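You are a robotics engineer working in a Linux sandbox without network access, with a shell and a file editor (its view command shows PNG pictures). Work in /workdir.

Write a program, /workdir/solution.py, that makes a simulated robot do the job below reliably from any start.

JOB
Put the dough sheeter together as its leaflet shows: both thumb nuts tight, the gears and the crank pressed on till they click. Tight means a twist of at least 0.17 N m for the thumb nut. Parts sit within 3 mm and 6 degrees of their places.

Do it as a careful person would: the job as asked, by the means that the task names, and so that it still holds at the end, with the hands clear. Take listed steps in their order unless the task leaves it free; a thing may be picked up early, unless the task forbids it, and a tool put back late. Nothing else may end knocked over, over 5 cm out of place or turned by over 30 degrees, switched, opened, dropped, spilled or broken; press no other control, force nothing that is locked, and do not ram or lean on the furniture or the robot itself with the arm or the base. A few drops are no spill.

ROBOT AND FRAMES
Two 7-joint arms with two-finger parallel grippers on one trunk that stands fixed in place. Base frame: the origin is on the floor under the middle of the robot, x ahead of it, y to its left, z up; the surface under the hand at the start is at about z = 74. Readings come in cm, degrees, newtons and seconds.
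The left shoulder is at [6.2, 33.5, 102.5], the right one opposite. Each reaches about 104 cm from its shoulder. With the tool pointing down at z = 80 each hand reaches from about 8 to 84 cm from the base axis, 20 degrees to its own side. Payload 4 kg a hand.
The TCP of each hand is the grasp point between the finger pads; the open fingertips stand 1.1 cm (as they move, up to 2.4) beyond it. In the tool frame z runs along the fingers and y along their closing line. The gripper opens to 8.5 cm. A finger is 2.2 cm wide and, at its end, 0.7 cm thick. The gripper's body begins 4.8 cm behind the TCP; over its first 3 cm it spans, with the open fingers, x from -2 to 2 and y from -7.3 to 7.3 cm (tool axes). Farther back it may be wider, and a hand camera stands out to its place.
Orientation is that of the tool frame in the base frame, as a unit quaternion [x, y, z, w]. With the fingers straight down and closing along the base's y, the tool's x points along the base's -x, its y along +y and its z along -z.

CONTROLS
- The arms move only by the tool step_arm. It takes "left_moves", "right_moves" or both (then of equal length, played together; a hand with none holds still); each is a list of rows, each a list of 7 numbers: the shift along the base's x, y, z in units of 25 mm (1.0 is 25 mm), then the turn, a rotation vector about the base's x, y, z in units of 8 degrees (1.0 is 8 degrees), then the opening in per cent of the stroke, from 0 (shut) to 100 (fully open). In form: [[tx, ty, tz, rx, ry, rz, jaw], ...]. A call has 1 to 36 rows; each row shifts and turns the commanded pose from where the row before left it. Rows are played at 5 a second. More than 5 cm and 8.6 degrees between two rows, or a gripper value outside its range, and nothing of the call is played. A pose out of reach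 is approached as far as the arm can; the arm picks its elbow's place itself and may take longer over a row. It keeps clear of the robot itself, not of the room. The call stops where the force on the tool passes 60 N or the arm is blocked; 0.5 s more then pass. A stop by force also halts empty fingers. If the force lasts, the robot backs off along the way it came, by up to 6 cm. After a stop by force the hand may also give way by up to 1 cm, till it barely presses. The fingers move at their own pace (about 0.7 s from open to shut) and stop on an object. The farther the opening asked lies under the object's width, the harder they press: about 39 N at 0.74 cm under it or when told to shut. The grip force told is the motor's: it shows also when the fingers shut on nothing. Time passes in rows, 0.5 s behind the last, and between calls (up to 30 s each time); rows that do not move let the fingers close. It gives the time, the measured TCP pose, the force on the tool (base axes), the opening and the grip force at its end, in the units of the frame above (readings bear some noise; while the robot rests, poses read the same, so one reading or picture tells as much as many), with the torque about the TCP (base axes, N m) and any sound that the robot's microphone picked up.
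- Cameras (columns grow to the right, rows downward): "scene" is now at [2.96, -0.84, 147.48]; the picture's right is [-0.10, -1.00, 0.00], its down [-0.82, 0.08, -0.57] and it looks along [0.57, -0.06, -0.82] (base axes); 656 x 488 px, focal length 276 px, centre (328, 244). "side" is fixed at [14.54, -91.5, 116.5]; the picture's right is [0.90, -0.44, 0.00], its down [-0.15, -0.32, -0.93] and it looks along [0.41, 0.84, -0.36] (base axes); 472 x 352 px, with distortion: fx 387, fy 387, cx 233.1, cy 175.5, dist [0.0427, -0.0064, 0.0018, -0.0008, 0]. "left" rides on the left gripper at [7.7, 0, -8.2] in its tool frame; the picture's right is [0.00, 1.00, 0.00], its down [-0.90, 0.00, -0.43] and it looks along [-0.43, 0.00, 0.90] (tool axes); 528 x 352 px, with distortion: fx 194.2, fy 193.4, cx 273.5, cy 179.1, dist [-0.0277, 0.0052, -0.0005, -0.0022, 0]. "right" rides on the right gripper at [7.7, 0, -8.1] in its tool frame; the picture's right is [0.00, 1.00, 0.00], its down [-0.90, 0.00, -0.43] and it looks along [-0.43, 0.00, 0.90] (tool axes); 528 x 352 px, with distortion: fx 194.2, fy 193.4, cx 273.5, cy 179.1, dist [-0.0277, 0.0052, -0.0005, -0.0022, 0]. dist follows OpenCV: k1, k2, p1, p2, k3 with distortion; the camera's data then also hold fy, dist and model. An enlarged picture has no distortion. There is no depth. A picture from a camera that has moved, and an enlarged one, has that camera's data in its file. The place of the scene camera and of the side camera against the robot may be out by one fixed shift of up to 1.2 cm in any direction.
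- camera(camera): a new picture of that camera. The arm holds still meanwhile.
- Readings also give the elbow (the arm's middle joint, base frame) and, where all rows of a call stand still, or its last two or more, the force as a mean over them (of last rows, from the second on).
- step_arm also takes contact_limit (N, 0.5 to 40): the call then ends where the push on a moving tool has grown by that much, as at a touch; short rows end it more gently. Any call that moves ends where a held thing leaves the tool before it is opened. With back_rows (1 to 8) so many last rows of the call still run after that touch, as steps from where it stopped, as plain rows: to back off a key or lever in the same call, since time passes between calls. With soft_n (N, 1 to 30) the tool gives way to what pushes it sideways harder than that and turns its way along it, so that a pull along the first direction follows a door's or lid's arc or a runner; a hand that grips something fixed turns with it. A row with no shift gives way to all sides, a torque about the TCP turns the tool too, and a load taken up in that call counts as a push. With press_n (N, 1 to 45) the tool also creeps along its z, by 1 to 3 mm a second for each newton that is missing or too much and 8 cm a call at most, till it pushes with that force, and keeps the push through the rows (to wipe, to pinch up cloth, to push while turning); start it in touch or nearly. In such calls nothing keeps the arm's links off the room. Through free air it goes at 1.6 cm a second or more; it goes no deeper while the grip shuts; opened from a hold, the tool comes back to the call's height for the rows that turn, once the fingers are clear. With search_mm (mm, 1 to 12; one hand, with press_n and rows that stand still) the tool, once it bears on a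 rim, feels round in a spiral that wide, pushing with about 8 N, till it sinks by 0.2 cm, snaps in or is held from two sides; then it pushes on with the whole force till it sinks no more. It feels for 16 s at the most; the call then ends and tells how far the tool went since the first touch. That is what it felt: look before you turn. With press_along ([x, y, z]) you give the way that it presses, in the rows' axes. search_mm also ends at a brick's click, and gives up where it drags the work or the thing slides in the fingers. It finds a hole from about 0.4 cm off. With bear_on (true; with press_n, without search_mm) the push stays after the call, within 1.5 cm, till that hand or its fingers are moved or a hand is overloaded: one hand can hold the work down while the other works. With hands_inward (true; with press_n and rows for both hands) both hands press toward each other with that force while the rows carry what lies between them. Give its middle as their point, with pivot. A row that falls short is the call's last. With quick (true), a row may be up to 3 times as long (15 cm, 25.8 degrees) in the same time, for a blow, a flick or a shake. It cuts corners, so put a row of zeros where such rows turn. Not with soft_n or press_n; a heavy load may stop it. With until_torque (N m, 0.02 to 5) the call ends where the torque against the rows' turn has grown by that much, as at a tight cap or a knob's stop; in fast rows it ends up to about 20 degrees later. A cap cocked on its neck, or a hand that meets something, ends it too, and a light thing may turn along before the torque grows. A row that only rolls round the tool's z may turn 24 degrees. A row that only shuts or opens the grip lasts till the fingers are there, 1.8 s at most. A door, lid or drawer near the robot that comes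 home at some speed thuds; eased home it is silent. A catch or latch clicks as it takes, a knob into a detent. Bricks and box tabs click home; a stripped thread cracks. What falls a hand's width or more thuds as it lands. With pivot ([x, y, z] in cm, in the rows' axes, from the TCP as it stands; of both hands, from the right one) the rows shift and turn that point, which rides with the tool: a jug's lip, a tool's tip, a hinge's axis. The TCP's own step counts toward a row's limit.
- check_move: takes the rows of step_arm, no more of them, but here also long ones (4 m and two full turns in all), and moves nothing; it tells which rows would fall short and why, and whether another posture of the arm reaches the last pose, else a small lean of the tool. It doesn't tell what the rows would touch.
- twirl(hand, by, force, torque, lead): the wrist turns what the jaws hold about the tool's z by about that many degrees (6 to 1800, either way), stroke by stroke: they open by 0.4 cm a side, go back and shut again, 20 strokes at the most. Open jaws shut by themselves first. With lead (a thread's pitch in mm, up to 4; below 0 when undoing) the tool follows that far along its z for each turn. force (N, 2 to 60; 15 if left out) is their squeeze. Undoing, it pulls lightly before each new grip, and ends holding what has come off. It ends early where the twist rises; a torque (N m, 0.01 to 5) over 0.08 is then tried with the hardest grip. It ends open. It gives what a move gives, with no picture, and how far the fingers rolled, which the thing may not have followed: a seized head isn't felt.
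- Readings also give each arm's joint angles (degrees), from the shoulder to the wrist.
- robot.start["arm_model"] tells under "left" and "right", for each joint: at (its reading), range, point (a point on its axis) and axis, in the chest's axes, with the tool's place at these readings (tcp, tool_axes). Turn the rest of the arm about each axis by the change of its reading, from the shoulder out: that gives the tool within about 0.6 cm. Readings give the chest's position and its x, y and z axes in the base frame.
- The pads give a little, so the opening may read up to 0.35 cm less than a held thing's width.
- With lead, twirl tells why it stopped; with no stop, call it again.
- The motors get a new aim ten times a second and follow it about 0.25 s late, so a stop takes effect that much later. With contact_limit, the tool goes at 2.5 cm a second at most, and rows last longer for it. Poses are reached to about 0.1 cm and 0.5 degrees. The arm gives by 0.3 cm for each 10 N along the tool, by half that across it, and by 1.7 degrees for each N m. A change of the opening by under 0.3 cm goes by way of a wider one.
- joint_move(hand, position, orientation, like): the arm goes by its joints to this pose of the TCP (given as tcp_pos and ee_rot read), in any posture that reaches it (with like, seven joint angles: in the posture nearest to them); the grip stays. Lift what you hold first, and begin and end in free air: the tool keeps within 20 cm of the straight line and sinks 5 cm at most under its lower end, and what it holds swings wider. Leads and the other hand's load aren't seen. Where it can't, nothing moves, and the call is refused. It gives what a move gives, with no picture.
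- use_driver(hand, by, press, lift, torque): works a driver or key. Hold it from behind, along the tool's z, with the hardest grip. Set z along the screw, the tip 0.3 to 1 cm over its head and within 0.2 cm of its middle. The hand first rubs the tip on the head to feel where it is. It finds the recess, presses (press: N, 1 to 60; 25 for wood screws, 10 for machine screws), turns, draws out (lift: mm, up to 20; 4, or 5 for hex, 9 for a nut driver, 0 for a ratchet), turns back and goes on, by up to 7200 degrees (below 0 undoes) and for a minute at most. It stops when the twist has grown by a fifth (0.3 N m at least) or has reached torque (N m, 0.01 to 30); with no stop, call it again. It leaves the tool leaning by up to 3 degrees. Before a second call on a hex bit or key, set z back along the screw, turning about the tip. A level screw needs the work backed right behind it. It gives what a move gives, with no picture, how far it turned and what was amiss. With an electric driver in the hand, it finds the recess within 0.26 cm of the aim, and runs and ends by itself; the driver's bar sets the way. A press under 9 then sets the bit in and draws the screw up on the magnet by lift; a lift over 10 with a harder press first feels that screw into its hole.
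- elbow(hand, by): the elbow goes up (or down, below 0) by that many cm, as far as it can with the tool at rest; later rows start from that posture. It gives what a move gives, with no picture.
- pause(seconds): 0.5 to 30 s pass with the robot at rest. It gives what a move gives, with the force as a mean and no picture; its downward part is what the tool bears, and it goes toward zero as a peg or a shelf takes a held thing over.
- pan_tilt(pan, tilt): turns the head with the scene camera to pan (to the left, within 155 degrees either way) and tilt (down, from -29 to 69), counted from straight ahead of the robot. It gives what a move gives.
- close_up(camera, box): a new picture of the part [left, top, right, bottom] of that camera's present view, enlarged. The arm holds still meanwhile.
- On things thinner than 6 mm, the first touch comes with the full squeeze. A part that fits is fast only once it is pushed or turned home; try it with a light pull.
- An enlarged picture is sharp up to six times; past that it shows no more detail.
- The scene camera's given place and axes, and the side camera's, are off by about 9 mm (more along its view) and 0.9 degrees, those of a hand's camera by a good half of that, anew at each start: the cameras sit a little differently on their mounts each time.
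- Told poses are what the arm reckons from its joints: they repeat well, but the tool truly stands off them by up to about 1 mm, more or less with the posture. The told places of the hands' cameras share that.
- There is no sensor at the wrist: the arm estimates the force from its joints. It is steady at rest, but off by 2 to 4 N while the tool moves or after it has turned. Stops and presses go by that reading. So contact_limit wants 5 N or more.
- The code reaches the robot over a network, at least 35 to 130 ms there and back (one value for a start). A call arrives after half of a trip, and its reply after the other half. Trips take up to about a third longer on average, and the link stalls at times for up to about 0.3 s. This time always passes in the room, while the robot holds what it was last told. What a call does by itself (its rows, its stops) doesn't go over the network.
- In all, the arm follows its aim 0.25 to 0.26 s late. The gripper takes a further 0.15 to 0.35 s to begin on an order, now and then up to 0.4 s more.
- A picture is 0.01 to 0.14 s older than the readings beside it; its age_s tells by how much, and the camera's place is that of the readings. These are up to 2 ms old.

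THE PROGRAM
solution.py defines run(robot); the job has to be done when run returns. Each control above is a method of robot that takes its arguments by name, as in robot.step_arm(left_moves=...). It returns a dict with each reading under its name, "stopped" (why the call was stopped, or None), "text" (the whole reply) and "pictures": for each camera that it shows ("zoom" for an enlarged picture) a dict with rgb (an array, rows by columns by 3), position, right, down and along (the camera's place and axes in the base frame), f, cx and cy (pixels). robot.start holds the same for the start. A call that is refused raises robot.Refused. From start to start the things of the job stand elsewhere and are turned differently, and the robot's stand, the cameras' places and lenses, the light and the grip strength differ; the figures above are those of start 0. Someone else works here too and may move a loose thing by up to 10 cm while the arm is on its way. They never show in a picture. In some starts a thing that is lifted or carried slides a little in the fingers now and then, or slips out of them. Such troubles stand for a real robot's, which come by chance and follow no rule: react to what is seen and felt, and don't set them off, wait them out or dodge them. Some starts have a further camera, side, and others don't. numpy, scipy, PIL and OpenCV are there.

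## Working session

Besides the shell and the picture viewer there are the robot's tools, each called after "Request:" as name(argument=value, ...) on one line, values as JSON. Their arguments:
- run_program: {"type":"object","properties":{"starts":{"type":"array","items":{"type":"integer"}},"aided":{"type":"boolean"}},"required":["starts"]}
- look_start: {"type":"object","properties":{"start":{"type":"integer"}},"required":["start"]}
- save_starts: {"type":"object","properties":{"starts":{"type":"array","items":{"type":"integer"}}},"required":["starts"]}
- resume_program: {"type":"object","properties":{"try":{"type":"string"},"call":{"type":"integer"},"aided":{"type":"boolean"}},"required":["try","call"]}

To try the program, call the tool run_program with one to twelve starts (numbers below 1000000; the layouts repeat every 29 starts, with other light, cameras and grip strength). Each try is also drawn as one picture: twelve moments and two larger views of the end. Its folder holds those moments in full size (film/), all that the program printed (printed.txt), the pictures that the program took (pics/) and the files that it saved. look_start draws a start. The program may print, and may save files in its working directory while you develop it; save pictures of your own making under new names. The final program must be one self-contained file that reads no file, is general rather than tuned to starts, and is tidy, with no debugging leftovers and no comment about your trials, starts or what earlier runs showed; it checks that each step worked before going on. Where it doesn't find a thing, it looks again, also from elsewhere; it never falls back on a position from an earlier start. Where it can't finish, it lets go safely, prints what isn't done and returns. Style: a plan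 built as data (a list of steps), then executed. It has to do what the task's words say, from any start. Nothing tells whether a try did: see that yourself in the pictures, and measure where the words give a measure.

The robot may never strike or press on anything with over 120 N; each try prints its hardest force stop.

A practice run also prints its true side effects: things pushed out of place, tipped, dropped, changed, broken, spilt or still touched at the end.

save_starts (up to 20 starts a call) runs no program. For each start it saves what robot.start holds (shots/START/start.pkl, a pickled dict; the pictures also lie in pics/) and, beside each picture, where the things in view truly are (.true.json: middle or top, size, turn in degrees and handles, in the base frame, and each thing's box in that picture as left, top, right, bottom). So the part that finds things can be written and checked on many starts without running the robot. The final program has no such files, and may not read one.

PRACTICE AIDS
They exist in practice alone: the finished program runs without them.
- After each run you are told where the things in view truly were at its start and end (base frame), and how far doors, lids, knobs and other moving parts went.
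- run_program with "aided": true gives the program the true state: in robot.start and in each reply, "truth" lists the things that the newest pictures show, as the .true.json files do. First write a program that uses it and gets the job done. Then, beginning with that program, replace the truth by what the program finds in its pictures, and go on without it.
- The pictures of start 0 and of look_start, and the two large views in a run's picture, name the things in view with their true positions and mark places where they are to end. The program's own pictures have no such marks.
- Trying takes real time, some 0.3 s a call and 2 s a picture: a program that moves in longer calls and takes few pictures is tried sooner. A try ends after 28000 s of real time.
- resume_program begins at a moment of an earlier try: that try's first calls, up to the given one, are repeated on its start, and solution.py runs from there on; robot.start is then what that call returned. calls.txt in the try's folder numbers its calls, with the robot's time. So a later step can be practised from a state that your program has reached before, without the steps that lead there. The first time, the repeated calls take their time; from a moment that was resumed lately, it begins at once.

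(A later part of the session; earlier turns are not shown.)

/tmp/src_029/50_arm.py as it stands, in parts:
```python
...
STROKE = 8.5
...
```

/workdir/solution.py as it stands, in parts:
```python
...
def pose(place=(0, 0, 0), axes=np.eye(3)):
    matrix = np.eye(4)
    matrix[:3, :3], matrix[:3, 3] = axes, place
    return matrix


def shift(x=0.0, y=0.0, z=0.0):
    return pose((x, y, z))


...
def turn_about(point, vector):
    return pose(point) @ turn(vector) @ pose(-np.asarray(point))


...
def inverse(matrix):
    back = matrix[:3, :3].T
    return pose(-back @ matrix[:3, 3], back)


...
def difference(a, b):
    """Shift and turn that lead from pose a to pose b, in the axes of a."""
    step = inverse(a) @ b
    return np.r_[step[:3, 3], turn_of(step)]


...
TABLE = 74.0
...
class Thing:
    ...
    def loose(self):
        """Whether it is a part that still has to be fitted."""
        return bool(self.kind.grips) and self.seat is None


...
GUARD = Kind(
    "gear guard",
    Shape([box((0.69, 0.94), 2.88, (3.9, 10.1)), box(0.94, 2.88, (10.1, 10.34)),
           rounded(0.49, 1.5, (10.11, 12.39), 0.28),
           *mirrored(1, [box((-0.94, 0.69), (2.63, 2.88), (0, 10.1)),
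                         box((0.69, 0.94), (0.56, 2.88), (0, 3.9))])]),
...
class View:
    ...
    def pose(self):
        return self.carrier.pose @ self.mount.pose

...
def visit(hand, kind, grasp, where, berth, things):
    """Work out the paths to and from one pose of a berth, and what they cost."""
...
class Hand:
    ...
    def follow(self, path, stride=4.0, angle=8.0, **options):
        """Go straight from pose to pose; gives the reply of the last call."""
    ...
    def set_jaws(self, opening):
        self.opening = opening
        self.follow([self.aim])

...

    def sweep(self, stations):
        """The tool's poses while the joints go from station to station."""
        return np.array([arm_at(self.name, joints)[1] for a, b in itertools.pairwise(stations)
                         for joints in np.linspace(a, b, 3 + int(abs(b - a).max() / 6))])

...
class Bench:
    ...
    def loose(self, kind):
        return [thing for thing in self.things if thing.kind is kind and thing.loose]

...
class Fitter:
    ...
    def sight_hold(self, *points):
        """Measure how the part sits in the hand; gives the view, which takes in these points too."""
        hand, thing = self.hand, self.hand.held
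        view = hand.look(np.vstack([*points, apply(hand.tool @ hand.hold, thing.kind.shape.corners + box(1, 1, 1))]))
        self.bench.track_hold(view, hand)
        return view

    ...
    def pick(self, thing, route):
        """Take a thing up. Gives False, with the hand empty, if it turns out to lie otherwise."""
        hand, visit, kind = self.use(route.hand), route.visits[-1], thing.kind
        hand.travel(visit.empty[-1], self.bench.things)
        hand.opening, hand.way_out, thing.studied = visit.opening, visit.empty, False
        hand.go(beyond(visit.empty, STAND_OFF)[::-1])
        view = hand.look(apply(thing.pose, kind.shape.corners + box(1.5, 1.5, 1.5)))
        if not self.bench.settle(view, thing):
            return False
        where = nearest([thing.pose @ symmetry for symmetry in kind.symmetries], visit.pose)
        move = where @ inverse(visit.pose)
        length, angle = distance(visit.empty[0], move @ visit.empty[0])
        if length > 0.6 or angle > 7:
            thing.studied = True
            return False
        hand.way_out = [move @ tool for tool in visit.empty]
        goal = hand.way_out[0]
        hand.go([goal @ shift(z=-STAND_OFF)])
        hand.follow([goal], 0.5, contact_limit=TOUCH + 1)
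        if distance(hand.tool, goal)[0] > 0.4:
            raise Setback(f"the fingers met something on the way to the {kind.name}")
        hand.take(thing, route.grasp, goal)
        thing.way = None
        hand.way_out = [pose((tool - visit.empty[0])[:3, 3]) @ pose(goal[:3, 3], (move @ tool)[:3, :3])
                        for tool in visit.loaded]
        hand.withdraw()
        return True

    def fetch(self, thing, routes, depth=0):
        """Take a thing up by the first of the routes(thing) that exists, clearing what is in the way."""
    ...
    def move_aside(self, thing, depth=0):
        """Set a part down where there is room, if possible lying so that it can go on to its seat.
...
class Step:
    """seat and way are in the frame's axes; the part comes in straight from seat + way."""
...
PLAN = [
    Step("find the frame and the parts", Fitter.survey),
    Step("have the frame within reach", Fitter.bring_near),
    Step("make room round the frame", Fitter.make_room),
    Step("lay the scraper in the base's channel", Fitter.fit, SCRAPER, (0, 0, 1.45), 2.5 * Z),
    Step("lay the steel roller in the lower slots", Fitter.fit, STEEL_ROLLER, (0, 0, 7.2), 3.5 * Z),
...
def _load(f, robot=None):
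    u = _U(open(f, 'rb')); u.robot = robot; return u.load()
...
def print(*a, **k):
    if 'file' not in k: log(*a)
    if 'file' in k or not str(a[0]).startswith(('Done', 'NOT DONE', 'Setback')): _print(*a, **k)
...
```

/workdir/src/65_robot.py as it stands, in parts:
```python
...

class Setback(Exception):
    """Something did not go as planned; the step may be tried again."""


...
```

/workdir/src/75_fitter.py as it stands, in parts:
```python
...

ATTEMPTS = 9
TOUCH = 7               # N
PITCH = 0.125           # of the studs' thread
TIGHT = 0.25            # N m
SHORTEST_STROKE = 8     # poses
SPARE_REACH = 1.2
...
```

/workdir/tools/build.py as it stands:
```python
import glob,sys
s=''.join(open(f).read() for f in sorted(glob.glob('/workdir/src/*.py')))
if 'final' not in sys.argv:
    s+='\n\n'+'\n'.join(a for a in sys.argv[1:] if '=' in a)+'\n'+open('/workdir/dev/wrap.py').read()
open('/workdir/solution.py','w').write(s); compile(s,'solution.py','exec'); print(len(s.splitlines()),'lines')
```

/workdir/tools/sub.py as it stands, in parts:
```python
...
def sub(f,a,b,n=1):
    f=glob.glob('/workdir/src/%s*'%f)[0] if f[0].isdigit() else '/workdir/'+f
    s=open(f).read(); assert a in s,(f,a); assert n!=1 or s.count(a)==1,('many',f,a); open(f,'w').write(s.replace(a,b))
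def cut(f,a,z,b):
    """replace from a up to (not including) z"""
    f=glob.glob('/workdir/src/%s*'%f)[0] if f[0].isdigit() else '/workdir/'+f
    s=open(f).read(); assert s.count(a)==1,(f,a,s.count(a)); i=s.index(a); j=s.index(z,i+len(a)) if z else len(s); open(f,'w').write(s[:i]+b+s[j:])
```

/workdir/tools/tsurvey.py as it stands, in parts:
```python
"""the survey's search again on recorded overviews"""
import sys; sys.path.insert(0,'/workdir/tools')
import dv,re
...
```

View /workdir/runs/035_start66/film.png

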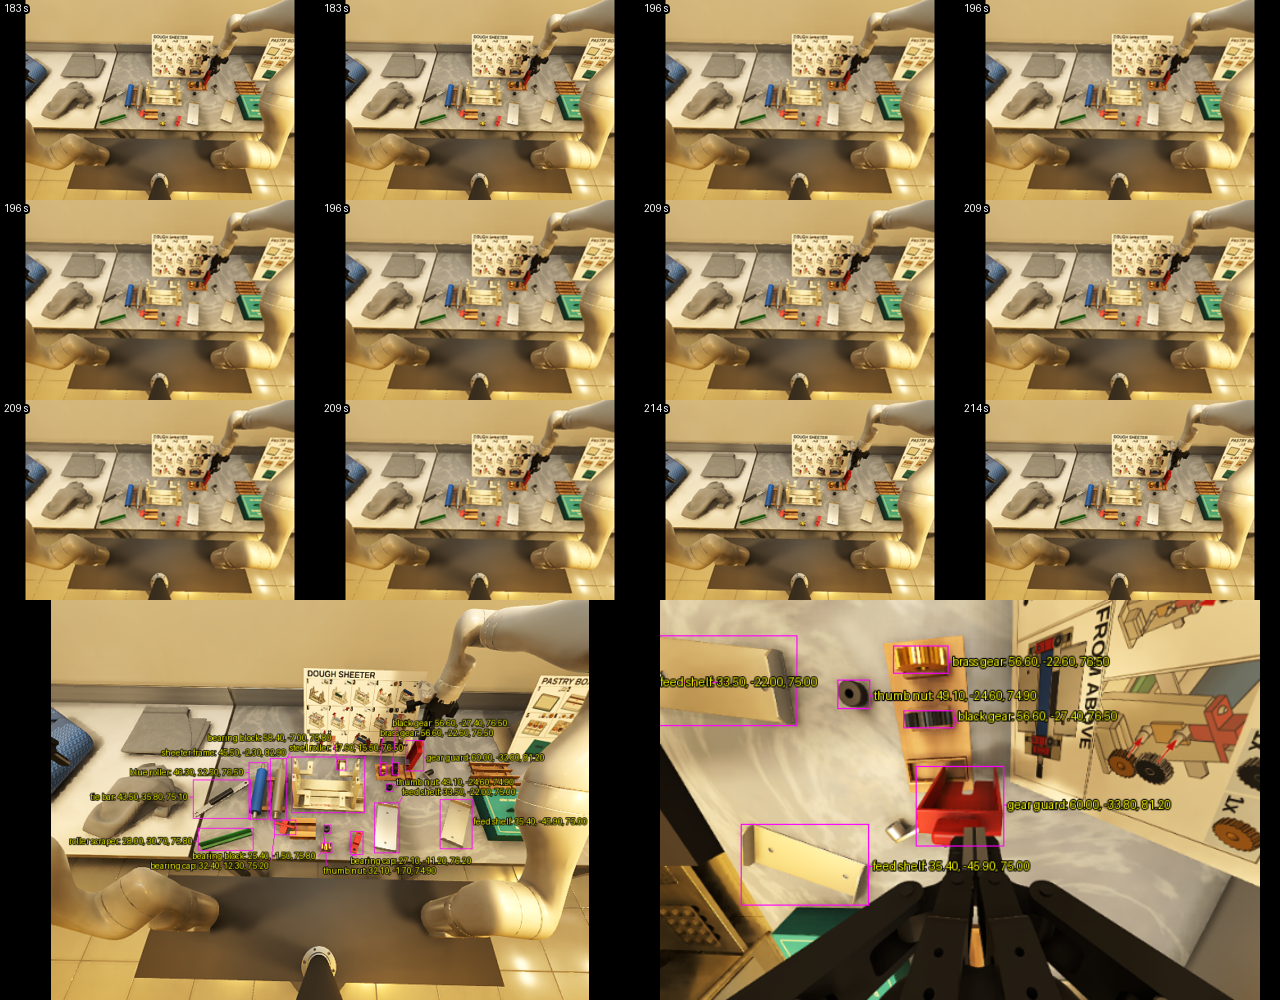

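```bash
cd /workdir && cat tools/sub.py && cp -r src /tmp/src_038 && cat > /tmp/e21.py <<'EOF'
import sys; sys.path.insert(0,'/workdir/tools')
from sub import *
sub('65', '''    def sweep(self, stations):''', '''    def work_loose(self, offset):
        """Move what has just been taken by a little, rocking it under a light pull for as long as it sticks."""
        for _ in range(10):
            if not self.follow([pose(offset) @ self.aim], 0.5, contact_limit=12)["stopped"]:
                break
            foot = np.r_[self.aim[:2, 3], TABLE]
            self.follow([pose(0.3 * offset) @ turn_about(foot, angle * self.aim[:3, 0]) @ self.aim
                         for angle in (5, -5, 5, -5, 0)], 1, 3)

    def sweep(self, stations):''')
sub('75', '''        thing.way = None
        hand.way_out = [pose((tool - visit.empty[0])[:3, 3]) @ pose(goal[:3, 3], (move @ tool)[:3, :3])
                        for tool in visit.loaded]
''', '''        hand.way_out = [pose((tool - visit.empty[0])[:3, 3]) @ pose(goal[:3, 3], (move @ tool)[:3, :3])
                        for tool in visit.loaded]
        in_frame, thing.way = thing.way is not None, None
        if not in_frame:
            hand.work_loose((hand.way_out[1] - goal)[:3, 3])
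''')
EOF
python3 /tmp/e21.py; cat > /tmp/exp3.py <<'EOF'

def _exp(self, step):
    self.move_aside(self.bench.loose(GUARD)[0])
PLAN.insert(1, Step('exp', _exp))
EOF
python3 tools/build.py LAST=1 && cat /tmp/exp3.py >> solution.py
```

```text
import glob
def sub(f,a,b,n=1):
    f=glob.glob('/workdir/src/%s*'%f)[0] if f[0].isdigit() else '/workdir/'+f
    s=open(f).read(); assert a in s,(f,a); assert n!=1 or s.count(a)==1,('many',f,a); open(f,'w').write(s.replace(a,b))
def cut(f,a,z,b):
    """replace from a up to (not including) z"""
    f=glob.glob('/workdir/src/%s*'%f)[0] if f[0].isdigit() else '/workdir/'+f
    s=open(f).read(); assert s.count(a)==1,(f,a,s.count(a)); i=s.index(a); j=s.index(z,i+len(a)) if z else len(s); open(f,'w').write(s[:i]+b+s[j:])
2696 lines
```

Request:
run_program(starts=[66,37,8], aided=true)

```text
start 66: the program ran to its end; ended at 511 s after 245 calls; force stops 0; side effects: none; picture: runs/039_start66/film.png
truly, at the start (base frame, cm): sheeter frame middle [45.5, -2.3, 82.9], turned -92.0 degrees; roller scraper middle [28.0, 30.7, 75.8], turned -70.0 degrees; steel roller middle [47.6, 15.5, 76.5], turned -90.0 degrees; blue roller middle [46.3, 22.5, 76.5], turned -90.0 degrees; bearing block middle [58.4, -7.0, 75.8], turned -10.0 degrees; bearing cap middle [27.1, -11.2, 76.2], turned 70.0 degrees; feed shelf middle [33.5, -22.0, 75.0], turned -11.0 degrees; bearing block middle [25.4, -1.5, 75.8], turned 1.0 degrees; bearing cap middle [32.4, 12.3, 75.2], turned 149.0 degrees; feed shelf middle [35.4, -45.9, 75.0], turned -26.0 degrees; tie bar middle [43.5, 35.8, 75.1], turned 131.0 degrees; gear guard middle [59.9, -33.7, 80.7], turned -94.0 degrees; thumb nut middle [32.1, -1.7, 74.9], turned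 0.0 degrees; thumb nut middle [49.1, -24.6, 74.9], turned -94.0 degrees; brass gear middle [56.6, -22.6, 76.5], turned 180.0 degrees; black gear middle [56.6, -27.4, 76.5], turned 180.0 degrees
truly, at the end (base frame, cm): sheeter frame middle [45.5, -2.3, 82.9], turned -92.0 degrees; roller scraper middle [28.0, 30.7, 75.8], turned -70.0 degrees; steel roller middle [47.6, 15.5, 76.5], turned -90.0 degrees; blue roller middle [46.3, 22.5, 76.5], turned -90.0 degrees; bearing block middle [58.4, -7.0, 75.8], turned -10.0 degrees; bearing cap middle [27.1, -11.2, 76.2], turned 70.0 degrees; feed shelf middle [33.5, -22.0, 75.0], turned -11.0 degrees; bearing block middle [25.4, -1.5, 75.8], turned 1.0 degrees; bearing cap middle [32.4, 12.3, 75.2], turned 149.0 degrees; feed shelf middle [35.4, -45.9, 75.0], turned -26.0 degrees; tie bar middle [43.5, 35.8, 75.1], turned 131.0 degrees; gear guard middle [46.0, -28.1, 80.2], turned 90.0 degrees; thumb nut middle [32.1, -1.7, 74.9], turned 0.0 degrees; thumb nut middle [49.1, -24.6, 74.9], turned -94.0 degrees; brass gear middle [56.6, -22.6, 76.5], turned 180.0 degrees; black gear middle [56.6, -27.4, 76.5], turned 180.0 degrees
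ALL DONE step 1 sim 511 real 635 cpu 252

start 37: the program ran to its end; ended at 316 s after 161 calls; force stops 0; side effects: none; picture: runs/039_start37/film.png
truly, at the start (base frame, cm): sheeter frame middle [45.5, -2.3, 82.9], turned -92.0 degrees; roller scraper middle [27.9, 30.7, 75.8], turned -70.0 degrees; steel roller middle [47.5, 15.5, 76.5], turned -90.0 degrees; blue roller middle [46.3, 22.5, 76.5], turned -90.0 degrees; bearing block middle [58.4, -7.0, 75.8], turned -10.0 degrees; bearing cap middle [27.1, -11.2, 76.2], turned 70.0 degrees; feed shelf middle [33.5, -22.0, 75.0], turned -11.0 degrees; bearing block middle [25.4, -1.5, 75.8], turned 1.0 degrees; bearing cap middle [32.4, 12.3, 75.2], turned 149.0 degrees; feed shelf middle [35.5, -45.9, 75.0], turned -26.0 degrees; tie bar middle [43.5, 35.8, 75.1], turned 131.0 degrees; gear guard middle [60.0, -33.7, 80.7], turned -94.0 degrees; thumb nut middle [32.1, -1.7, 74.9], turned 0.0 degrees; thumb nut middle [49.1, -24.6, 74.9], turned -94.0 degrees; brass gear middle [56.6, -22.6, 76.5], turned -180.0 degrees; black gear middle [56.6, -27.4, 76.5], turned -180.0 degrees
truly, at the end (base frame, cm): sheeter frame middle [45.5, -2.3, 82.9], turned -92.0 degrees; roller scraper middle [27.9, 30.7, 75.8], turned -70.0 degrees; steel roller middle [47.5, 15.5, 76.5], turned -90.0 degrees; blue roller middle [46.3, 22.5, 76.5], turned -90.0 degrees; bearing block middle [58.4, -7.0, 75.8], turned -10.0 degrees; bearing cap middle [27.1, -11.2, 76.2], turned 70.0 degrees; feed shelf middle [33.5, -22.0, 75.0], turned -11.0 degrees; bearing block middle [25.4, -1.5, 75.8], turned 1.0 degrees; bearing cap middle [32.4, 12.3, 75.2], turned 149.0 degrees; feed shelf middle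 [35.5, -45.9, 75.0], turned -26.0 degrees; tie bar middle [43.5, 35.8, 75.1], turned 131.0 degrees; gear guard middle [60.0, -13.8, 80.2], turned 90.0 degrees; thumb nut middle [32.1, -1.7, 74.9], turned 0.0 degrees; thumb nut middle [49.1, -24.6, 74.9], turned -94.0 degrees; brass gear middle [56.6, -22.6, 76.5], turned -180.0 degrees; black gear middle [56.6, -27.4, 76.5], turned -180.0 degrees
ALL DONE step 1 sim 316 real 351 cpu 99

start 8: the program ran to its end; ended at 504 s after 238 calls; force stops 0; side effects: none; picture: runs/039_start8/film.png
truly, at the start (base frame, cm): sheeter frame middle [45.5, -2.3, 82.9], turned -92.0 degrees; roller scraper middle [28.0, 30.7, 75.8], turned -70.0 degrees; steel roller middle [47.6, 15.5, 76.5], turned -90.0 degrees; blue roller middle [46.3, 22.5, 76.5], turned -90.0 degrees; bearing block middle [58.4, -7.0, 75.8], turned -10.0 degrees; bearing cap middle [27.1, -11.2, 76.2], turned 70.0 degrees; feed shelf middle [33.5, -22.0, 75.0], turned -11.0 degrees; bearing block middle [25.4, -1.5, 75.8], turned 1.0 degrees; bearing cap middle [32.4, 12.3, 75.2], turned 149.0 degrees; feed shelf middle [35.4, -45.9, 75.0], turned -26.0 degrees; tie bar middle [43.5, 35.8, 75.1], turned 131.0 degrees; gear guard middle [59.9, -33.7, 80.7], turned -94.0 degrees; thumb nut middle [32.1, -1.7, 74.9], turned 0.0 degrees; thumb nut middle [49.1, -24.6, 74.9], turned -94.0 degrees; brass gear middle [56.6, -22.6, 76.5], turned 180.0 degrees; black gear middle [56.6, -27.4, 76.5], turned 180.0 degrees
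truly, at the end (base frame, cm): sheeter frame middle [45.5, -2.3, 82.9], turned -92.0 degrees; roller scraper middle [28.0, 30.7, 75.8], turned -70.0 degrees; steel roller middle [47.6, 15.5, 76.5], turned -90.0 degrees; blue roller middle [46.3, 22.5, 76.5], turned -90.0 degrees; bearing block middle [58.4, -7.0, 75.8], turned -10.0 degrees; bearing cap middle [27.1, -11.2, 76.2], turned 70.0 degrees; feed shelf middle [33.5, -22.0, 75.0], turned -11.0 degrees; bearing block middle [25.4, -1.5, 75.8], turned 1.0 degrees; bearing cap middle [32.4, 12.3, 75.2], turned 149.0 degrees; feed shelf middle [35.4, -45.9, 75.0], turned -26.0 degrees; tie bar middle [43.5, 35.8, 75.1], turned 131.0 degrees; gear guard middle [37.9, 29.8, 80.2], turned -120.0 degrees; thumb nut middle [32.1, -1.7, 74.9], turned 0.0 degrees; thumb nut middle [49.1, -24.6, 74.9], turned -94.0 degrees; brass gear middle [56.6, -22.6, 76.5], turned 180.0 degrees; black gear middle [56.6, -27.4, 76.5], turned 180.0 degrees
ALL DONE step 1 sim 504 real 641 cpu 262
```

```bash
cd /workdir && for s in 66 37 8; do echo == $s; grep -A400 "STEP 1" runs/039_start$s/log.txt | grep "settle\|Setback\|pick\|set_down" | cut -c1-200 | sed 's/d\[[^]]*\]//' ; done
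```

```text
== 66
 176.2   #14 settle gear guard 0.57/53  [ 59.98 -33.76  80.72] yaw -94.4 up [-0.04 -0.    1.  ] low 0.49 ERR [ 0.08 -0.06  0.02] tilt 2 0.1s
 211.3   pick gear guard None w 0.00 0.3s
 211.3 Setback (exp): the gear guard slipped out of the fingers
 481.6   #44 settle gear guard 0.59/110  [ 53.37 -42.45  76.72] yaw 84.3 up [-0.93 -0.27 -0.26] low -0.01 ERR [-0.03 -0.05  0.02] tilt 105 0.1s
 492.1   pick gear guard True w 5.80 0.2s
 510.9   set_down [ 46.03 -37.15  84.97] 1.4s
== 37
 181.6   #15 settle gear guard 0.57/52  [ 59.98 -33.64  80.74] yaw -94.0 up [-0.04 -0.    1.  ] low 0.52 ERR [-0.02  0.06  0.04] tilt 2 0.1s
 239.7   pick gear guard None w 0.00 0.3s
 239.7 Setback (exp): the gear guard slipped out of the fingers
 287.5   #19 settle gear guard 0.68/80  [ 63.52 -40.9   74.96] yaw 137.8 up [-1.    0.01 -0.  ] low -0.01 ERR [0.02 0.1  0.06] tilt 90 0.1s
 297.4   pick gear guard True w 0.29 0.2s
 316.3   set_down [ 62.77 -24.08  83.86] 1.0s
== 8
 186.6   #15 settle gear guard 0.59/51  [ 59.99 -33.62  80.75] yaw -94.1 up [-0.04 -0.    1.  ] low 0.52 ERR [0.09 0.08 0.05] tilt 2 0.1s
 225.3   pick gear guard None w 0.00 0.2s
 225.3 Setback (exp): the gear guard slipped out of the fingers
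 476.4   #41 settle gear guard 0.74/110  [ 50.84 -34.77  75.94] yaw -1.2 up [-0.97 -0.05 -0.22] low -0.03 ERR [-0.06  0.03 -0.06] tilt 102 0.1s
 486.9   pick gear guard True w 5.80 0.2s
 503.9   set_down [42.53 37.9  85.35] 1.4s
```

```bash
cd /workdir && grep -A400 "STEP 1" runs/039_start37/log.txt | grep " c[0-9]" | cut -c1-150 | head -12; cat > /tmp/exp2.py <<'EOF'

def run(robot):
    global _log, _F
    os.makedirs('dbg', exist_ok=True); _log = open('log.txt', 'w')
    _F = self = _load('/workdir/runs/030_start66/dbg/state50.pkl', robot); h = self.hand
    def rep(k, r): print(k, r[h.name + '_tcp_pos'], 'F', r[h.name + '_wrist_force'], h.width, (r['stopped'] or '')[:20]); return r['stopped']
    start = h.aim; foot = np.r_[start[:2, 3], TABLE]
    try:
      for n in range(12):
        if not rep('lift', h.follow([shift(z=1.0) @ h.aim], 0.5, contact_limit=12)): break
        if n:
            h.set_jaws(h.width + 0.6); h.follow([start], 0.3, contact_limit=7); h.set_jaws(0)
        h.follow([shift(z=0.45) @ turn_about(foot, a * start[:3, 0]) @ h.aim for a in (7, -7, 7, -7, 0)], 1, 3)
        self.sight_hold(); print('part', (h.tool @ h.hold)[:3, 3], 'slid', difference(inverse(h.hold), h.grasp.pose)[2])
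    except Missing as e: print(e)
EOF
python3 tools/build.py && cat /tmp/exp2.py >> solution.py
```

```text
 188.8     c102 step_arm right {'contact_limit': 12} [59.88, -34.3, 87.51] F [-1.0, -0.1, -1.0] T [0.06, 0.32, -0.1] w 2.99 stopped in row 3 (right ha
 193.8     c104 step_arm right {'contact_limit': 12} [59.85, -34.31, 87.63] F [-1.0, 0.0, -3.5] T [0.08, 0.16, 0.01] w 2.99 stopped in row 3 (right ha
 198.8     c106 step_arm right {'contact_limit': 12} [59.84, -34.33, 87.74] F [-0.5, -0.2, -3.3] T [-0.12, 0.35, 0.02] w 2.99 stopped in row 3 (right 
 203.8     c108 step_arm right {'contact_limit': 12} [59.84, -34.29, 87.86] F [-1.8, -0.6, -4.5] T [-0.05, 0.12, -0.01] w 2.99 stopped in row 3 (right
 208.8     c110 step_arm right {'contact_limit': 12} [59.85, -34.34, 87.98] F [-1.2, -0.4, -4.3] T [0.03, 0.1, 0.01] w 2.99 stopped in row 3 (right ha
 213.9     c112 step_arm right {'contact_limit': 12} [59.86, -34.35, 88.1] F [-1.5, -3.2, -4.9] T [0.1, 0.25, -0.02] w 2.99 stopped in row 3 (right ha
 219.0     c114 step_arm right {'contact_limit': 12} [59.85, -34.36, 88.29] F [-1.4, -2.7, -3.3] T [0.05, 0.13, -0.04] w 2.99 stopped in row 3 (right 
 224.2     c116 step_arm right {'contact_limit': 12} [59.85, -34.34, 88.48] F [-1.5, -2.5, -4.0] T [0.09, 0.21, -0.08] w 2.99 stopped in row 3 (right 
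 229.3     c118 step_arm right {'contact_limit': 12} [59.86, -34.35, 88.72] F [-2.7, -2.8, -3.1] T [0.04, 0.05, -0.02] w 2.99 stopped in row 3 (right 
 234.4     c120 step_arm right {'contact_limit': 12} [59.82, -34.4, 88.94] F [-3.3, -3.3, -2.2] T [0.0, 0.19, -0.01] w 2.99 stopped in row 3 (right ha
 239.7     c122 step_arm right {} [60.35, -34.07, 96.37] F [-1.7, 0.3, 0.7] T [0.0, -0.26, 0.01] w 0.0 stopped in row 5 (right hand): the held thing l
 313.1     c159 step_arm right {'contact_limit': 7} [62.79, -16.35, 81.77] F [0.3, -0.3, 1.3] T [-0.18, 0.05, 0.08] w 0.29 stopped in row 20 (right ha
2696 lines
```

Request:
resume_program(try="030_start66", call=91, aided=true)

```text
start 66: the program ran to its end; ended at 240 s after 28 calls; force stops 0; side effects: sheeter guard is still touched; picture: runs/040_start66/film.png
truly, at the start (base frame, cm): sheeter frame middle [45.5, -2.3, 82.9], turned -92.0 degrees; roller scraper middle [28.0, 30.7, 75.8], turned -70.0 degrees; steel roller middle [47.6, 15.5, 76.5], turned -90.0 degrees; blue roller middle [46.3, 22.5, 76.5], turned -90.0 degrees; bearing block middle [58.4, -7.0, 75.8], turned -10.0 degrees; bearing cap middle [27.1, -11.2, 76.2], turned 70.0 degrees; feed shelf middle [33.5, -22.0, 75.0], turned -11.0 degrees; bearing block middle [25.4, -1.5, 75.8], turned 1.0 degrees; bearing cap middle [32.4, 12.3, 75.2], turned 149.0 degrees; feed shelf middle [35.4, -45.9, 75.0], turned -26.0 degrees; tie bar middle [43.5, 35.8, 75.1], turned 131.0 degrees; gear guard middle [59.9, -33.7, 80.7], turned -94.0 degrees; thumb nut middle [32.1, -1.7, 74.9], turned 0.0 degrees; thumb nut middle [49.1, -24.6, 74.9], turned -94.0 degrees; brass gear middle [56.6, -22.6, 76.5], turned 180.0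 degrees; black gear middle [56.6, -27.4, 76.5], turned 180.0 degrees
truly, at the end (base frame, cm): sheeter frame middle [45.5, -2.3, 82.9], turned -92.0 degrees; roller scraper middle [28.0, 30.7, 75.8], turned -70.0 degrees; steel roller middle [47.6, 15.5, 76.5], turned -90.0 degrees; blue roller middle [46.3, 22.5, 76.5], turned -90.0 degrees; bearing block middle [58.4, -7.0, 75.8], turned -10.0 degrees; bearing cap middle [27.1, -11.2, 76.2], turned 70.0 degrees; feed shelf middle [33.5, -22.0, 75.0], turned -11.0 degrees; bearing block middle [25.4, -1.5, 75.8], turned 1.0 degrees; bearing cap middle [32.4, 12.3, 75.2], turned 149.0 degrees; feed shelf middle [35.4, -45.9, 75.0], turned -26.0 degrees; tie bar middle [43.5, 35.8, 75.1], turned 131.0 degrees; gear guard middle [60.2, -33.9, 83.1], turned -95.0 degrees; thumb nut middle [32.1, -1.7, 74.9], turned 0.0 degrees; thumb nut middle [49.1, -24.6, 74.9], turned -94.0 degrees; brass gear middle [56.6, -22.6, 76.5], turned 180.0 degrees; black gear middle [56.6, -27.4, 76.5], turned 180.0 degrees
lift [59.85, -34.38, 87.53] F [-2.8, -0.4, -1.9] 2.99 stopped in row 2 (ri
part [ 60.   -33.55  74.6 ] slid 0.34554631358924226
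lift [59.86, -34.35, 87.89] F [-0.7, -0.8, -3.6] 2.99 stopped in row 2 (ri
part [ 59.96 -33.55  74.62] slid 0.19464839270363576
lift [59.83, -34.37, 87.79] F [-2.4, -2.0, -4.3] 2.99 stopped in row 2 (ri
part [ 60.03 -33.52  74.66] slid 0.13128245956920104
lift [59.86, -34.36, 87.75] F [-1.3, -1.4, 1.6] 2.99 stopped in row 2 (ri
part [ 60.14 -33.52  75.18] slid 0.023642766782481672
lift [60.17, -33.93, 88.33] F [-2.3, -0.1, -4.0] 2.99 stopped in row 3 (ri
part [ 60.23 -33.68  75.89] slid -0.1171894546270682
lift [60.19, -34.01, 89.65] F [2.5, 0.7, -0.8] 2.99
```

```bash
cd /workdir && cat > /tmp/e22.py <<'EOF'
import sys; sys.path.insert(0,'/workdir/tools')
from sub import *
cut('65', '    def work_loose(self, offset):', '    def sweep(self, stations):', '''    def work_loose(self, offset):
        """Shift what has just been taken a little; while it sticks, grip it anew and rock it under a light pull."""
        start = self.aim
        rocks = [turn_about(np.r_[start[:2, 3], TABLE], angle * start[:3, 0]) for angle in (7, -7, 7, -7, 0)]
        for _ in range(12):
            if not self.follow([pose(offset) @ self.aim], 0.5, contact_limit=TOUCH + 5)["stopped"]:
                break
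            self.set_jaws(min(self.width + 0.6, STROKE))
            self.follow([start], 0.3, contact_limit=TOUCH)
            self.set_jaws(0)
            self.follow([shift(z=0.45) @ rock @ self.aim for rock in rocks], 1, 3)

''')
sub('65', '''class Setback(Exception):''', '''TOUCH = 7               # N


class Setback(Exception):''')
sub('75', '''ATTEMPTS = 9
TOUCH = 7               # N
''', '''ATTEMPTS = 12
''')
EOF
python3 /tmp/e22.py; python3 tools/build.py
```

```text
2701 lines
```

Request:
run_program(starts=[69,70,71,72,73,74,75,76], aided=true)

```text
start 69: the program ran to its end; ended at 1298 s after 501 calls; force stops 0; side effects: none; picture: runs/041_start69/film.png
truly, at the start (base frame, cm): sheeter frame middle [57.5, 7.0, 82.9], turned -88.0 degrees; roller scraper middle [34.6, 23.7, 75.8], turned -94.0 degrees; steel roller middle [57.5, 25.5, 76.5], turned -90.0 degrees; blue roller middle [56.3, 32.5, 76.5], turned -90.0 degrees; bearing block middle [33.8, 7.4, 75.8], turned 114.0 degrees; bearing cap middle [72.1, 12.8, 76.2], turned 13.0 degrees; feed shelf middle [53.5, -16.8, 75.0], turned 124.0 degrees; bearing block middle [45.3, 2.8, 75.8], turned 168.0 degrees; bearing cap middle [41.8, 13.5, 76.7], turned -90.0 degrees; feed shelf middle [43.5, -35.0, 75.0], turned 0.0 degrees; tie bar middle [43.5, 50.3, 75.1], turned 77.0 degrees; gear guard middle [77.3, -21.7, 80.2], turned 30.0 degrees; thumb nut middle [40.0, -25.8, 74.9], turned 167.0 degrees; thumb nut middle [40.2, 1.4, 74.9], turned 84.0 degrees; brass gear middle [66.6, -12.6, 76.5], turned -180.0 degrees; black gear middle [66.6, -17.4, 76.5], turned -180.0 degrees
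truly, at the end (base frame, cm): sheeter frame middle [57.5, 7.0, 82.9], turned -88.0 degrees; roller scraper middle [57.5, 8.2, 77.2], turned 92.0 degrees; steel roller middle [57.6, 6.2, 81.2], turned -178.0 degrees; blue roller middle [57.5, 7.5, 85.5], turned -179.0 degrees; bearing block middle [57.7, -1.6, 84.0], turned 91.0 degrees; bearing cap middle [57.3, 17.9, 88.5], turned -88.0 degrees; feed shelf middle [63.5, 8.3, 83.6], turned -88.0 degrees; bearing block middle [57.3, 18.0, 84.0], turned 91.0 degrees; bearing cap middle [57.8, -1.7, 88.5], turned -88.0 degrees; feed shelf middle [51.6, 8.0, 83.6], turned 92.0 degrees; tie bar middle [60.3, 8.2, 90.4], turned -88.0 degrees; gear guard middle [57.9, -3.8, 84.2], turned -88.0 degrees; thumb nut middle [60.5, -1.5, 91.0], turned -176.0 degrees; thumb nut middle [59.9, 18.0, 91.0], turned 89.0 degrees; brass gear middle [57.9, -3.5, 81.2], turned -178.0 degrees; black gear middle [57.7, -3.4, 85.5], turned -179.0 degrees
ALL DONE step 21 sim 1298 real 1764 cpu 184

start 70: the program ran to its end; ended at 1182 s after 492 calls; force stops 0; side effects: none; picture: runs/041_start70/film.png
truly, at the start (base frame, cm): sheeter frame middle [51.8, 8.4, 82.9], turned -81.0 degrees; roller scraper middle [54.3, 47.8, 75.8], turned 13.0 degrees; steel roller middle [47.6, 25.5, 76.5], turned -90.0 degrees; blue roller middle [46.3, 32.5, 76.5], turned -90.0 degrees; bearing block middle [30.3, 24.1, 75.8], turned -125.0 degrees; bearing cap middle [27.9, 38.4, 76.2], turned 137.0 degrees; feed shelf middle [34.2, -19.0, 75.0], turned -151.0 degrees; bearing block middle [29.8, 29.4, 75.8], turned -89.0 degrees; bearing cap middle [27.8, 0.7, 76.2], turned -2.0 degrees; feed shelf middle [33.6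, -35.7, 75.0], turned -32.0 degrees; tie bar middle [45.9, 38.8, 75.1], turned -3.0 degrees; gear guard middle [55.8, -32.0, 80.2], turned -40.0 degrees; thumb nut middle [25.5, 24.2, 74.9], turned 80.0 degrees; thumb nut middle [49.8, -35.3, 74.9], turned 110.0 degrees; brass gear middle [56.6, -12.6, 76.5], turned 180.0 degrees; black gear middle [56.6, -17.4, 76.5], turned 180.0 degrees
truly, at the end (base frame, cm): sheeter frame middle [51.8, 8.4, 82.9], turned -81.0 degrees; roller scraper middle [51.6, 9.6, 77.2], turned -81.0 degrees; steel roller middle [51.8, 7.6, 81.2], turned -171.0 degrees; blue roller middle [51.7, 8.9, 85.5], turned -171.0 degrees; bearing block middle [53.1, -0.1, 84.0], turned 99.0 degrees; bearing cap middle [50.2, 19.2, 88.5], turned 99.0 degrees; feed shelf middle [57.6, 10.4, 83.6], turned -81.0 degrees; bearing block middle [50.1, 19.3, 84.0], turned 99.0 degrees; bearing cap middle [53.1, -0.1, 88.5], turned 99.0 degrees; feed shelf middle [45.7, 8.7, 83.6], turned 99.0 degrees; tie bar middle [54.2, 9.9, 90.4], turned -81.0 degrees; gear guard middle [53.4, -2.3, 84.2], turned -81.0 degrees; thumb nut middle [55.7, 0.3, 91.0], turned 104.0 degrees; thumb nut middle [52.8, 19.7, 91.0], turned 147.0 degrees; brass gear middle [53.3, -1.9, 81.2], turned -171.0 degrees; black gear middle [53.3, -1.9, 85.5], turned -171.0 degrees
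ALL DONE step 21 sim 1182 real 1640 cpu 174

start 71: the program ran to its end; ended at 1304 s after 535 calls; force stops 0; side effects: none; picture: runs/041_start71/film.png
truly, at the start (base frame, cm): sheeter frame middle [57.8, -3.2, 82.9], turned -90.0 degrees; roller scraper middle [46.8, 40.1, 75.8], turned 145.0 degrees; steel roller middle [57.6, 15.5, 76.5], turned -90.0 degrees; blue roller middle [56.3, 22.5, 76.5], turned -90.0 degrees; bearing block middle [58.9, -31.3, 75.8], turned 33.0 degrees; bearing cap middle [40.3, 20.1, 76.2], turned 161.0 degrees; feed shelf middle [43.0, -31.5, 75.0], turned -2.0 degrees; bearing block middle [36.0, -20.6, 75.8], turned 118.0 degrees; bearing cap middle [39.3, -2.8, 76.2], turned 38.0 degrees; feed shelf middle [48.3, -45.5, 75.0], turned 163.0 degrees; tie bar middle [54.0, 30.1, 75.1], turned 2.0 degrees; gear guard middle [46.6, -20.5, 80.2], turned -64.0 degrees; thumb nut middle [44.6, -13.6, 74.9], turned -71.0 degrees; thumb nut middle [53.4, -20.8, 74.9], turned -128.0 degrees; brass gear middle [66.6, -22.6, 76.5], turned 180.0 degrees; black gear middle [66.6, -27.4, 76.5], turned 180.0 degrees
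truly, at the end (base frame, cm): sheeter frame middle [57.8, -3.2, 82.9], turned -90.0 degrees; roller scraper middle [57.8, -1.9, 77.2], turned 90.0 degrees; steel roller middle [57.8, -4.0, 81.2], turned -180.0 degrees; blue roller middle [57.9, -2.7, 85.5], turned -180.0 degrees; bearing block middle [57.9, 7.9, 84.0], turned 90.0 degrees; bearing cap middle [57.9, -11.7, 88.5], turned 90.0 degrees; feed shelf middle [63.8, -2.0, 83.6], turned -90.0 degrees; bearing block middle [57.9, -11.8, 84.0], turned 90.0 degrees; bearing cap middle [57.8, 7.8, 88.5], turned -90.0 degrees; feed shelf middle [51.9, -1.9, 83.6], turned -91.0 degrees; tie bar middle [60.6, -1.9, 90.4], turned -90.0 degrees; gear guard middle [57.9, -14.0, 84.2], turned -90.0 degrees; thumb nut middle [60.6, -11.8, 91.0], turned -114.0 degrees; thumb nut middle [60.5, 7.8, 91.0], turned 142.0 degrees; brass gear middle [57.8, -13.6, 81.2], turned -180.0 degrees; black gear middle [57.9, -13.6, 85.5], turned -180.0 degrees
ALL DONE step 21 sim 1304 real 1724 cpu 193

start 72: the program ran to its end; ended at 1286 s after 539 calls; force stops 0; side effects: none; picture: runs/041_start72/film.png
truly, at the start (base frame, cm): sheeter frame middle [54.7, 13.0, 82.9], turned -86.0 degrees; roller scraper middle [37.9, 50.0, 75.8], turned 3.0 degrees; steel roller middle [52.5, 30.5, 76.5], turned -90.0 degrees; blue roller middle [51.3, 37.5, 76.5], turned -90.0 degrees; bearing block middle [30.8, 31.4, 75.8], turned 143.0 degrees; bearing cap middle [30.8, 24.4, 76.3], turned -102.0 degrees; feed shelf middle [43.7, -18.4, 75.0], turned -1.0 degrees; bearing block middle [35.8, 36.2, 75.8], turned -136.0 degrees; bearing cap middle [33.8, 6.2, 76.2], turned -137.0 degrees; feed shelf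 middle [37.6, -31.1, 75.0], turned -32.0 degrees; tie bar middle [49.5, 43.4, 75.1], turned 2.0 degrees; gear guard middle [74.3, -18.5, 80.2], turned 162.0 degrees; thumb nut middle [41.9, 2.8, 74.9], turned 107.0 degrees; thumb nut middle [52.3, -10.5, 74.9], turned -103.0 degrees; brass gear middle [61.6, -7.6, 76.5], turned -180.0 degrees; black gear middle [61.6, -12.4, 76.5], turned -180.0 degrees
truly, at the end (base frame, cm): sheeter frame middle [54.7, 13.0, 82.9], turned -86.0 degrees; roller scraper middle [54.6, 14.2, 77.2], turned -86.0 degrees; steel roller middle [54.8, 12.2, 81.2], turned -176.0 degrees; blue roller middle [54.7, 13.5, 85.5], turned -177.0 degrees; bearing block middle [54.0, 24.0, 84.0], turned -86.0 degrees; bearing cap middle [54.0, 23.9, 88.5], turned -86.0 degrees; feed shelf middle [60.6, 14.5, 83.6], turned 94.0 degrees; bearing block middle [55.2, 4.4, 84.0], turned -86.0 degrees; bearing cap middle [55.3, 4.4, 88.5], turned -87.0 degrees; feed shelf middle [48.7, 13.8, 83.6], turned 94.0 degrees; tie bar middle [57.3, 14.4, 90.4], turned -86.0 degrees; gear guard middle [55.4, 2.1, 84.2], turned -87.0 degrees; thumb nut middle [56.7, 24.1, 91.0], turned 113.0 degrees; thumb nut middle [57.9, 4.6, 91.0], turned -101.0 degrees; brass gear middle [55.4, 2.5, 81.2], turned -176.0 degrees; black gear middle [55.4, 2.6, 85.5], turned -177.0 degrees
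ALL DONE step 21 sim 1286 real 1732 cpu 197

start 73: the program ran to its end; ended at 2392 s after 992 calls; force stops 0; side effects: none; picture: runs/041_start73/film.png
truly, at the start (base frame, cm): sheeter frame middle [58.1, 2.4, 82.9], turned -86.0 degrees; roller scraper middle [53.1, 44.1, 75.8], turned 158.0 degrees; steel roller middle [52.5, 20.5, 76.5], turned -90.0 degrees; blue roller middle [51.3, 27.5, 76.5], turned -90.0 degrees; bearing block middle [30.8, -3.5, 75.8], turned 142.0 degrees; bearing cap middle [30.2, 13.1, 76.3], turned 89.0 degrees; feed shelf middle [46.0, -20.3, 75.0], turned -176.0 degrees; bearing block middle [36.5, 0.7, 75.8], turned 115.0 degrees; bearing cap middle [42.5, -12.3, 76.2], turned -66.0 degrees; feed shelf middle [39.2, -38.2, 75.0], turned 28.0 degrees; tie bar middle [34.7, 29.3, 75.1], turned 96.0 degrees; gear guard middle [73.8, -26.1, 80.2], turned -126.0 degrees; thumb nut middle [43.0, -1.5, 74.9], turned -117.0 degrees; thumb nut middle [38.8, -6.4, 74.9], turned 89.0 degrees; brass gear middle [61.6, -17.6, 76.5], turned -180.0 degrees; black gear middle [61.6, -22.4, 76.5], turned -180.0 degrees
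truly, at the end (base frame, cm): sheeter frame middle [58.1, 2.4, 82.9], turned -86.0 degrees; roller scraper middle [57.9, 3.6, 77.2], turned 94.0 degrees; steel roller middle [58.1, 1.6, 81.2], turned -176.0 degrees; blue roller middle [58.0, 2.9, 85.5], turned -176.0 degrees; bearing block middle [57.4, 13.4, 84.0], turned -86.0 degrees; bearing cap middle [57.4, 13.4, 88.5], turned -86.0 degrees; feed shelf middle [64.0, 4.0, 83.6], turned 94.0 degrees; bearing block middle [58.6, -6.2, 84.0], turned 94.0 degrees; bearing cap middle [58.7, -6.2, 88.5], turned -87.0 degrees; feed shelf middle [52.1, 3.2, 83.6], turned 94.0 degrees; tie bar middle [60.6, 3.8, 90.4], turned 94.0 degrees; gear guard middle [58.8, -8.4, 84.2], turned -87.0 degrees; thumb nut middle [60.1, 13.6, 91.0], turned -152.0 degrees; thumb nut middle [61.3, -6.0, 91.0], turned 75.0 degrees; brass gear middle [58.7, -8.0, 81.2], turned 4.0 degrees; black gear middle [58.7, -8.0, 85.5], turned -176.0 degrees
ALL DONE step 21 sim 2392 real 3262 cpu 755

start 74: the program ran to its end; ended at 1393 s after 586 calls; force stops 0; side effects: none; picture: runs/041_start74/film.png
truly, at the start (base frame, cm): sheeter frame middle [61.5, 0.9, 82.9], turned -79.0 degrees; roller scraper middle [45.7, 45.3, 75.8], turned -124.0 degrees; steel roller middle [57.5, 20.5, 76.5], turned -90.0 degrees; blue roller middle [56.3, 27.5, 76.5], turned -90.0 degrees; bearing block middle [47.7, 5.9, 75.8], turned -4.0 degrees; bearing cap middle [37.7, 22.1, 76.2], turned 1.0 degrees; feed shelf middle [46.0, -23.7, 75.0], turned -10.0 degrees; bearing block middle [36.8, -7.7, 75.8], turned -119.0 degrees; bearing cap middle [42.7, 0.2, 76.2], turned 112.0 degrees; feed shelf middle [48.7,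 -43.3, 75.0], turned 11.0 degrees; tie bar middle [56.2, 32.7, 75.1], turned -1.0 degrees; gear guard middle [58.0, -15.7, 80.2], turned 96.0 degrees; thumb nut middle [58.6, -21.6, 74.9], turned 65.0 degrees; thumb nut middle [45.9, -12.8, 74.9], turned -180.0 degrees; brass gear middle [66.6, -17.6, 76.5], turned -180.0 degrees; black gear middle [66.6, -22.4, 76.5], turned -180.0 degrees
truly, at the end (base frame, cm): sheeter frame middle [61.5, 0.9, 82.9], turned -79.0 degrees; roller scraper middle [61.3, 2.1, 77.2], turned 101.0 degrees; steel roller middle [61.6, 0.1, 81.2], turned -169.0 degrees; blue roller middle [61.4, 1.4, 85.5], turned -169.0 degrees; bearing block middle [59.5, 11.7, 84.0], turned -79.0 degrees; bearing cap middle [59.5, 11.6, 88.5], turned -79.0 degrees; feed shelf middle [67.2, 3.1, 83.6], turned -79.0 degrees; bearing block middle [63.1, -7.5, 84.0], turned -79.0 degrees; bearing cap middle [63.1, -7.6, 88.5], turned 101.0 degrees; feed shelf middle [55.4, 1.0, 83.6], turned 101.0 degrees; tie bar middle [63.9, 2.5, 90.4], turned -79.0 degrees; gear guard middle [63.5, -9.8, 84.2], turned -80.0 degrees; thumb nut middle [62.1, 12.2, 91.0], turned 41.0 degrees; thumb nut middle [65.7, -7.1, 91.0], turned 179.0 degrees; brass gear middle [63.4, -9.4, 81.2], turned -169.0 degrees; black gear middle [63.5, -9.3, 85.5], turned 11.0 degrees
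ALL DONE step 21 sim 1393 real 1894 cpu 260

start 75: the program ran to its end; ended at 1460 s after 569 calls; force stops 0; side effects: none; picture: runs/041_start75/film.png
truly, at the start (base frame, cm): sheeter frame middle [64.1, 3.5, 82.9], turned -180.0 degrees; roller scraper middle [57.9, 46.5, 75.8], turned 165.0 degrees; steel roller middle [62.5, 25.5, 76.5], turned -90.0 degrees; blue roller middle [61.3, 32.5, 76.5], turned -90.0 degrees; bearing block middle [42.9, 27.2, 75.8], turned -2.0 degrees; bearing cap middle [67.1, 15.3, 76.2], turned 88.0 degrees; feed shelf middle [53.5, -19.5, 75.0], turned 171.0 degrees; bearing block middle [42.7, -4.7, 75.8], turned -9.0 degrees; bearing cap middle [51.7, -10.6, 76.2], turned 105.0 degrees; feed shelf middle [47.4, -31.4, 75.0], turned -5.0 degrees; tie bar middle [65.5, 38.9, 75.1], turned -8.0 degrees; gear guard middle [71.5, -22.8, 80.6], turned -90.0 degrees; thumb nut middle [47.8, -0.7, 74.9], turned -129.0 degrees; thumb nut middle [77.3, -11.1, 74.9], turned -95.0 degrees; brass gear middle [71.6, -12.6, 76.5], turned -180.0 degrees; black gear middle [71.6, -17.4, 76.5], turned -180.0 degrees
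truly, at the end (base frame, cm): sheeter frame middle [53.2, 3.6, 82.9], turned -179.0 degrees; roller scraper middle [54.5, 3.6, 77.2], turned -179.0 degrees; steel roller middle [52.4, 3.6, 81.2], turned 91.0 degrees; blue roller middle [53.7, 3.7, 85.5], turned 91.0 degrees; bearing block middle [64.2, 3.8, 84.0], turned 1.0 degrees; bearing cap middle [44.6, 3.5, 88.5], turned 1.0 degrees; feed shelf middle [54.5, -2.4, 83.6], turned -179.0 degrees; bearing block middle [44.6, 3.4, 84.0], turned 1.0 degrees; bearing cap middle [64.2, 3.7, 88.5], turned -179.0 degrees; feed shelf middle [54.2, 9.6, 83.6], turned 1.0 degrees; tie bar middle [54.5, 0.9, 90.4], turned 1.0 degrees; gear guard middle [42.3, 3.4, 84.2], turned -179.0 degrees; thumb nut middle [44.6, 0.7, 91.0], turned -77.0 degrees; thumb nut middle [64.2, 1.1, 91.0], turned -102.0 degrees; brass gear middle [42.7, 3.4, 81.2], turned 91.0 degrees; black gear middle [42.8, 3.5, 85.5], turned 91.0 degrees
ALL DONE step 21 sim 1460 real 1888 cpu 214

start 76: the program ran to its end; ended at 1418 s after 516 calls; force stops 0; side effects: none; picture: runs/041_start76/film.png
truly, at the start (base frame, cm): sheeter frame middle [53.2, 16.8, 82.9], turned -90.0 degrees; roller scraper middle [43.2, 61.3, 75.8], turned 40.0 degrees; steel roller middle [52.6, 35.5, 76.5], turned -90.0 degrees; blue roller middle [51.3, 42.5, 76.5], turned -90.0 degrees; bearing block middle [66.5, 17.5, 75.8], turned -69.0 degrees; bearing cap middle [33.1, 41.6, 76.2], turned -35.0 degrees; feed shelf middle [43.6, -6.5, 75.0], turned 11.0 degrees; bearing block middle [32.2, 10.5, 75.8], turned -144.0 degrees; bearing cap middle [41.1, 21.6, 76.2], turned -10.0 degrees; feed shelf middle [40.4, -25.7, 75.0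], turned 27.0 degrees; tie bar middle [43.2, 49.4, 75.1], turned -4.0 degrees; gear guard middle [54.7, 1.3, 80.2], turned 92.0 degrees; thumb nut middle [66.3, 4.6, 74.9], turned -160.0 degrees; thumb nut middle [40.0, 13.4, 74.9], turned 38.0 degrees; brass gear middle [61.6, -2.6, 76.5], turned 180.0 degrees; black gear middle [61.6, -7.4, 76.5], turned 180.0 degrees
truly, at the end (base frame, cm): sheeter frame middle [53.2, 16.8, 82.9], turned -90.0 degrees; roller scraper middle [53.2, 18.1, 77.2], turned -90.0 degrees; steel roller middle [53.2, 16.0, 81.2], turned -180.0 degrees; blue roller middle [53.2, 17.3, 85.5], turned 180.0 degrees; bearing block middle [53.2, 27.8, 84.0], turned 90.0 degrees; bearing cap middle [53.1, 8.3, 88.5], turned -90.0 degrees; feed shelf middle [47.2, 18.0, 83.6], turned 90.0 degrees; bearing block middle [53.2, 8.2, 84.0], turned -90.0 degrees; bearing cap middle [53.2, 27.8, 88.5], turned -90.0 degrees; feed shelf middle [59.2, 18.0, 83.6], turned 90.0 degrees; tie bar middle [55.9, 17.9, 90.4], turned -90.0 degrees; gear guard middle [53.2, 6.0, 84.2], turned -90.0 degrees; thumb nut middle [55.9, 27.8, 91.0], turned -159.0 degrees; thumb nut middle [55.9, 8.2, 91.1], turned -102.0 degrees; brass gear middle [53.2, 6.3, 81.2], turned 180.0 degrees; black gear middle [53.2, 6.4, 85.5], turned 180.0 degrees
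ALL DONE step 21 sim 1418 real 1935 cpu 222
```

```bash
cd /workdir; tools/sb 041 14; grep -c "'contact_limit': 12" runs/041_*/log.txt
```

```text
== 69
== 70
== 71
== 72
 434.8 the feed shelf slipped out of the fingers
== 73
 992.6 the brass gear slipped out of the fingers
1361.2 the brass gear is not to be seen
1652.8 the brass gear is not to be seen
1875.5 the brass gear slipped out of the fingers
2201.2 the black gear could not reach its seat as it was held
== 74
1182.6 the black gear slipped out of the fingers
1307.8 the right hand fell short: stopped in row 4 (right hand): TOUCH
== 75
== 76
runs/041_start69/log.txt:0
runs/041_start70/log.txt:0
runs/041_start71/log.txt:0
runs/041_start72/log.txt:0
runs/041_start73/log.txt:0
runs/041_start74/log.txt:0
runs/041_start75/log.txt:0
runs/041_start76/log.txt:0
```

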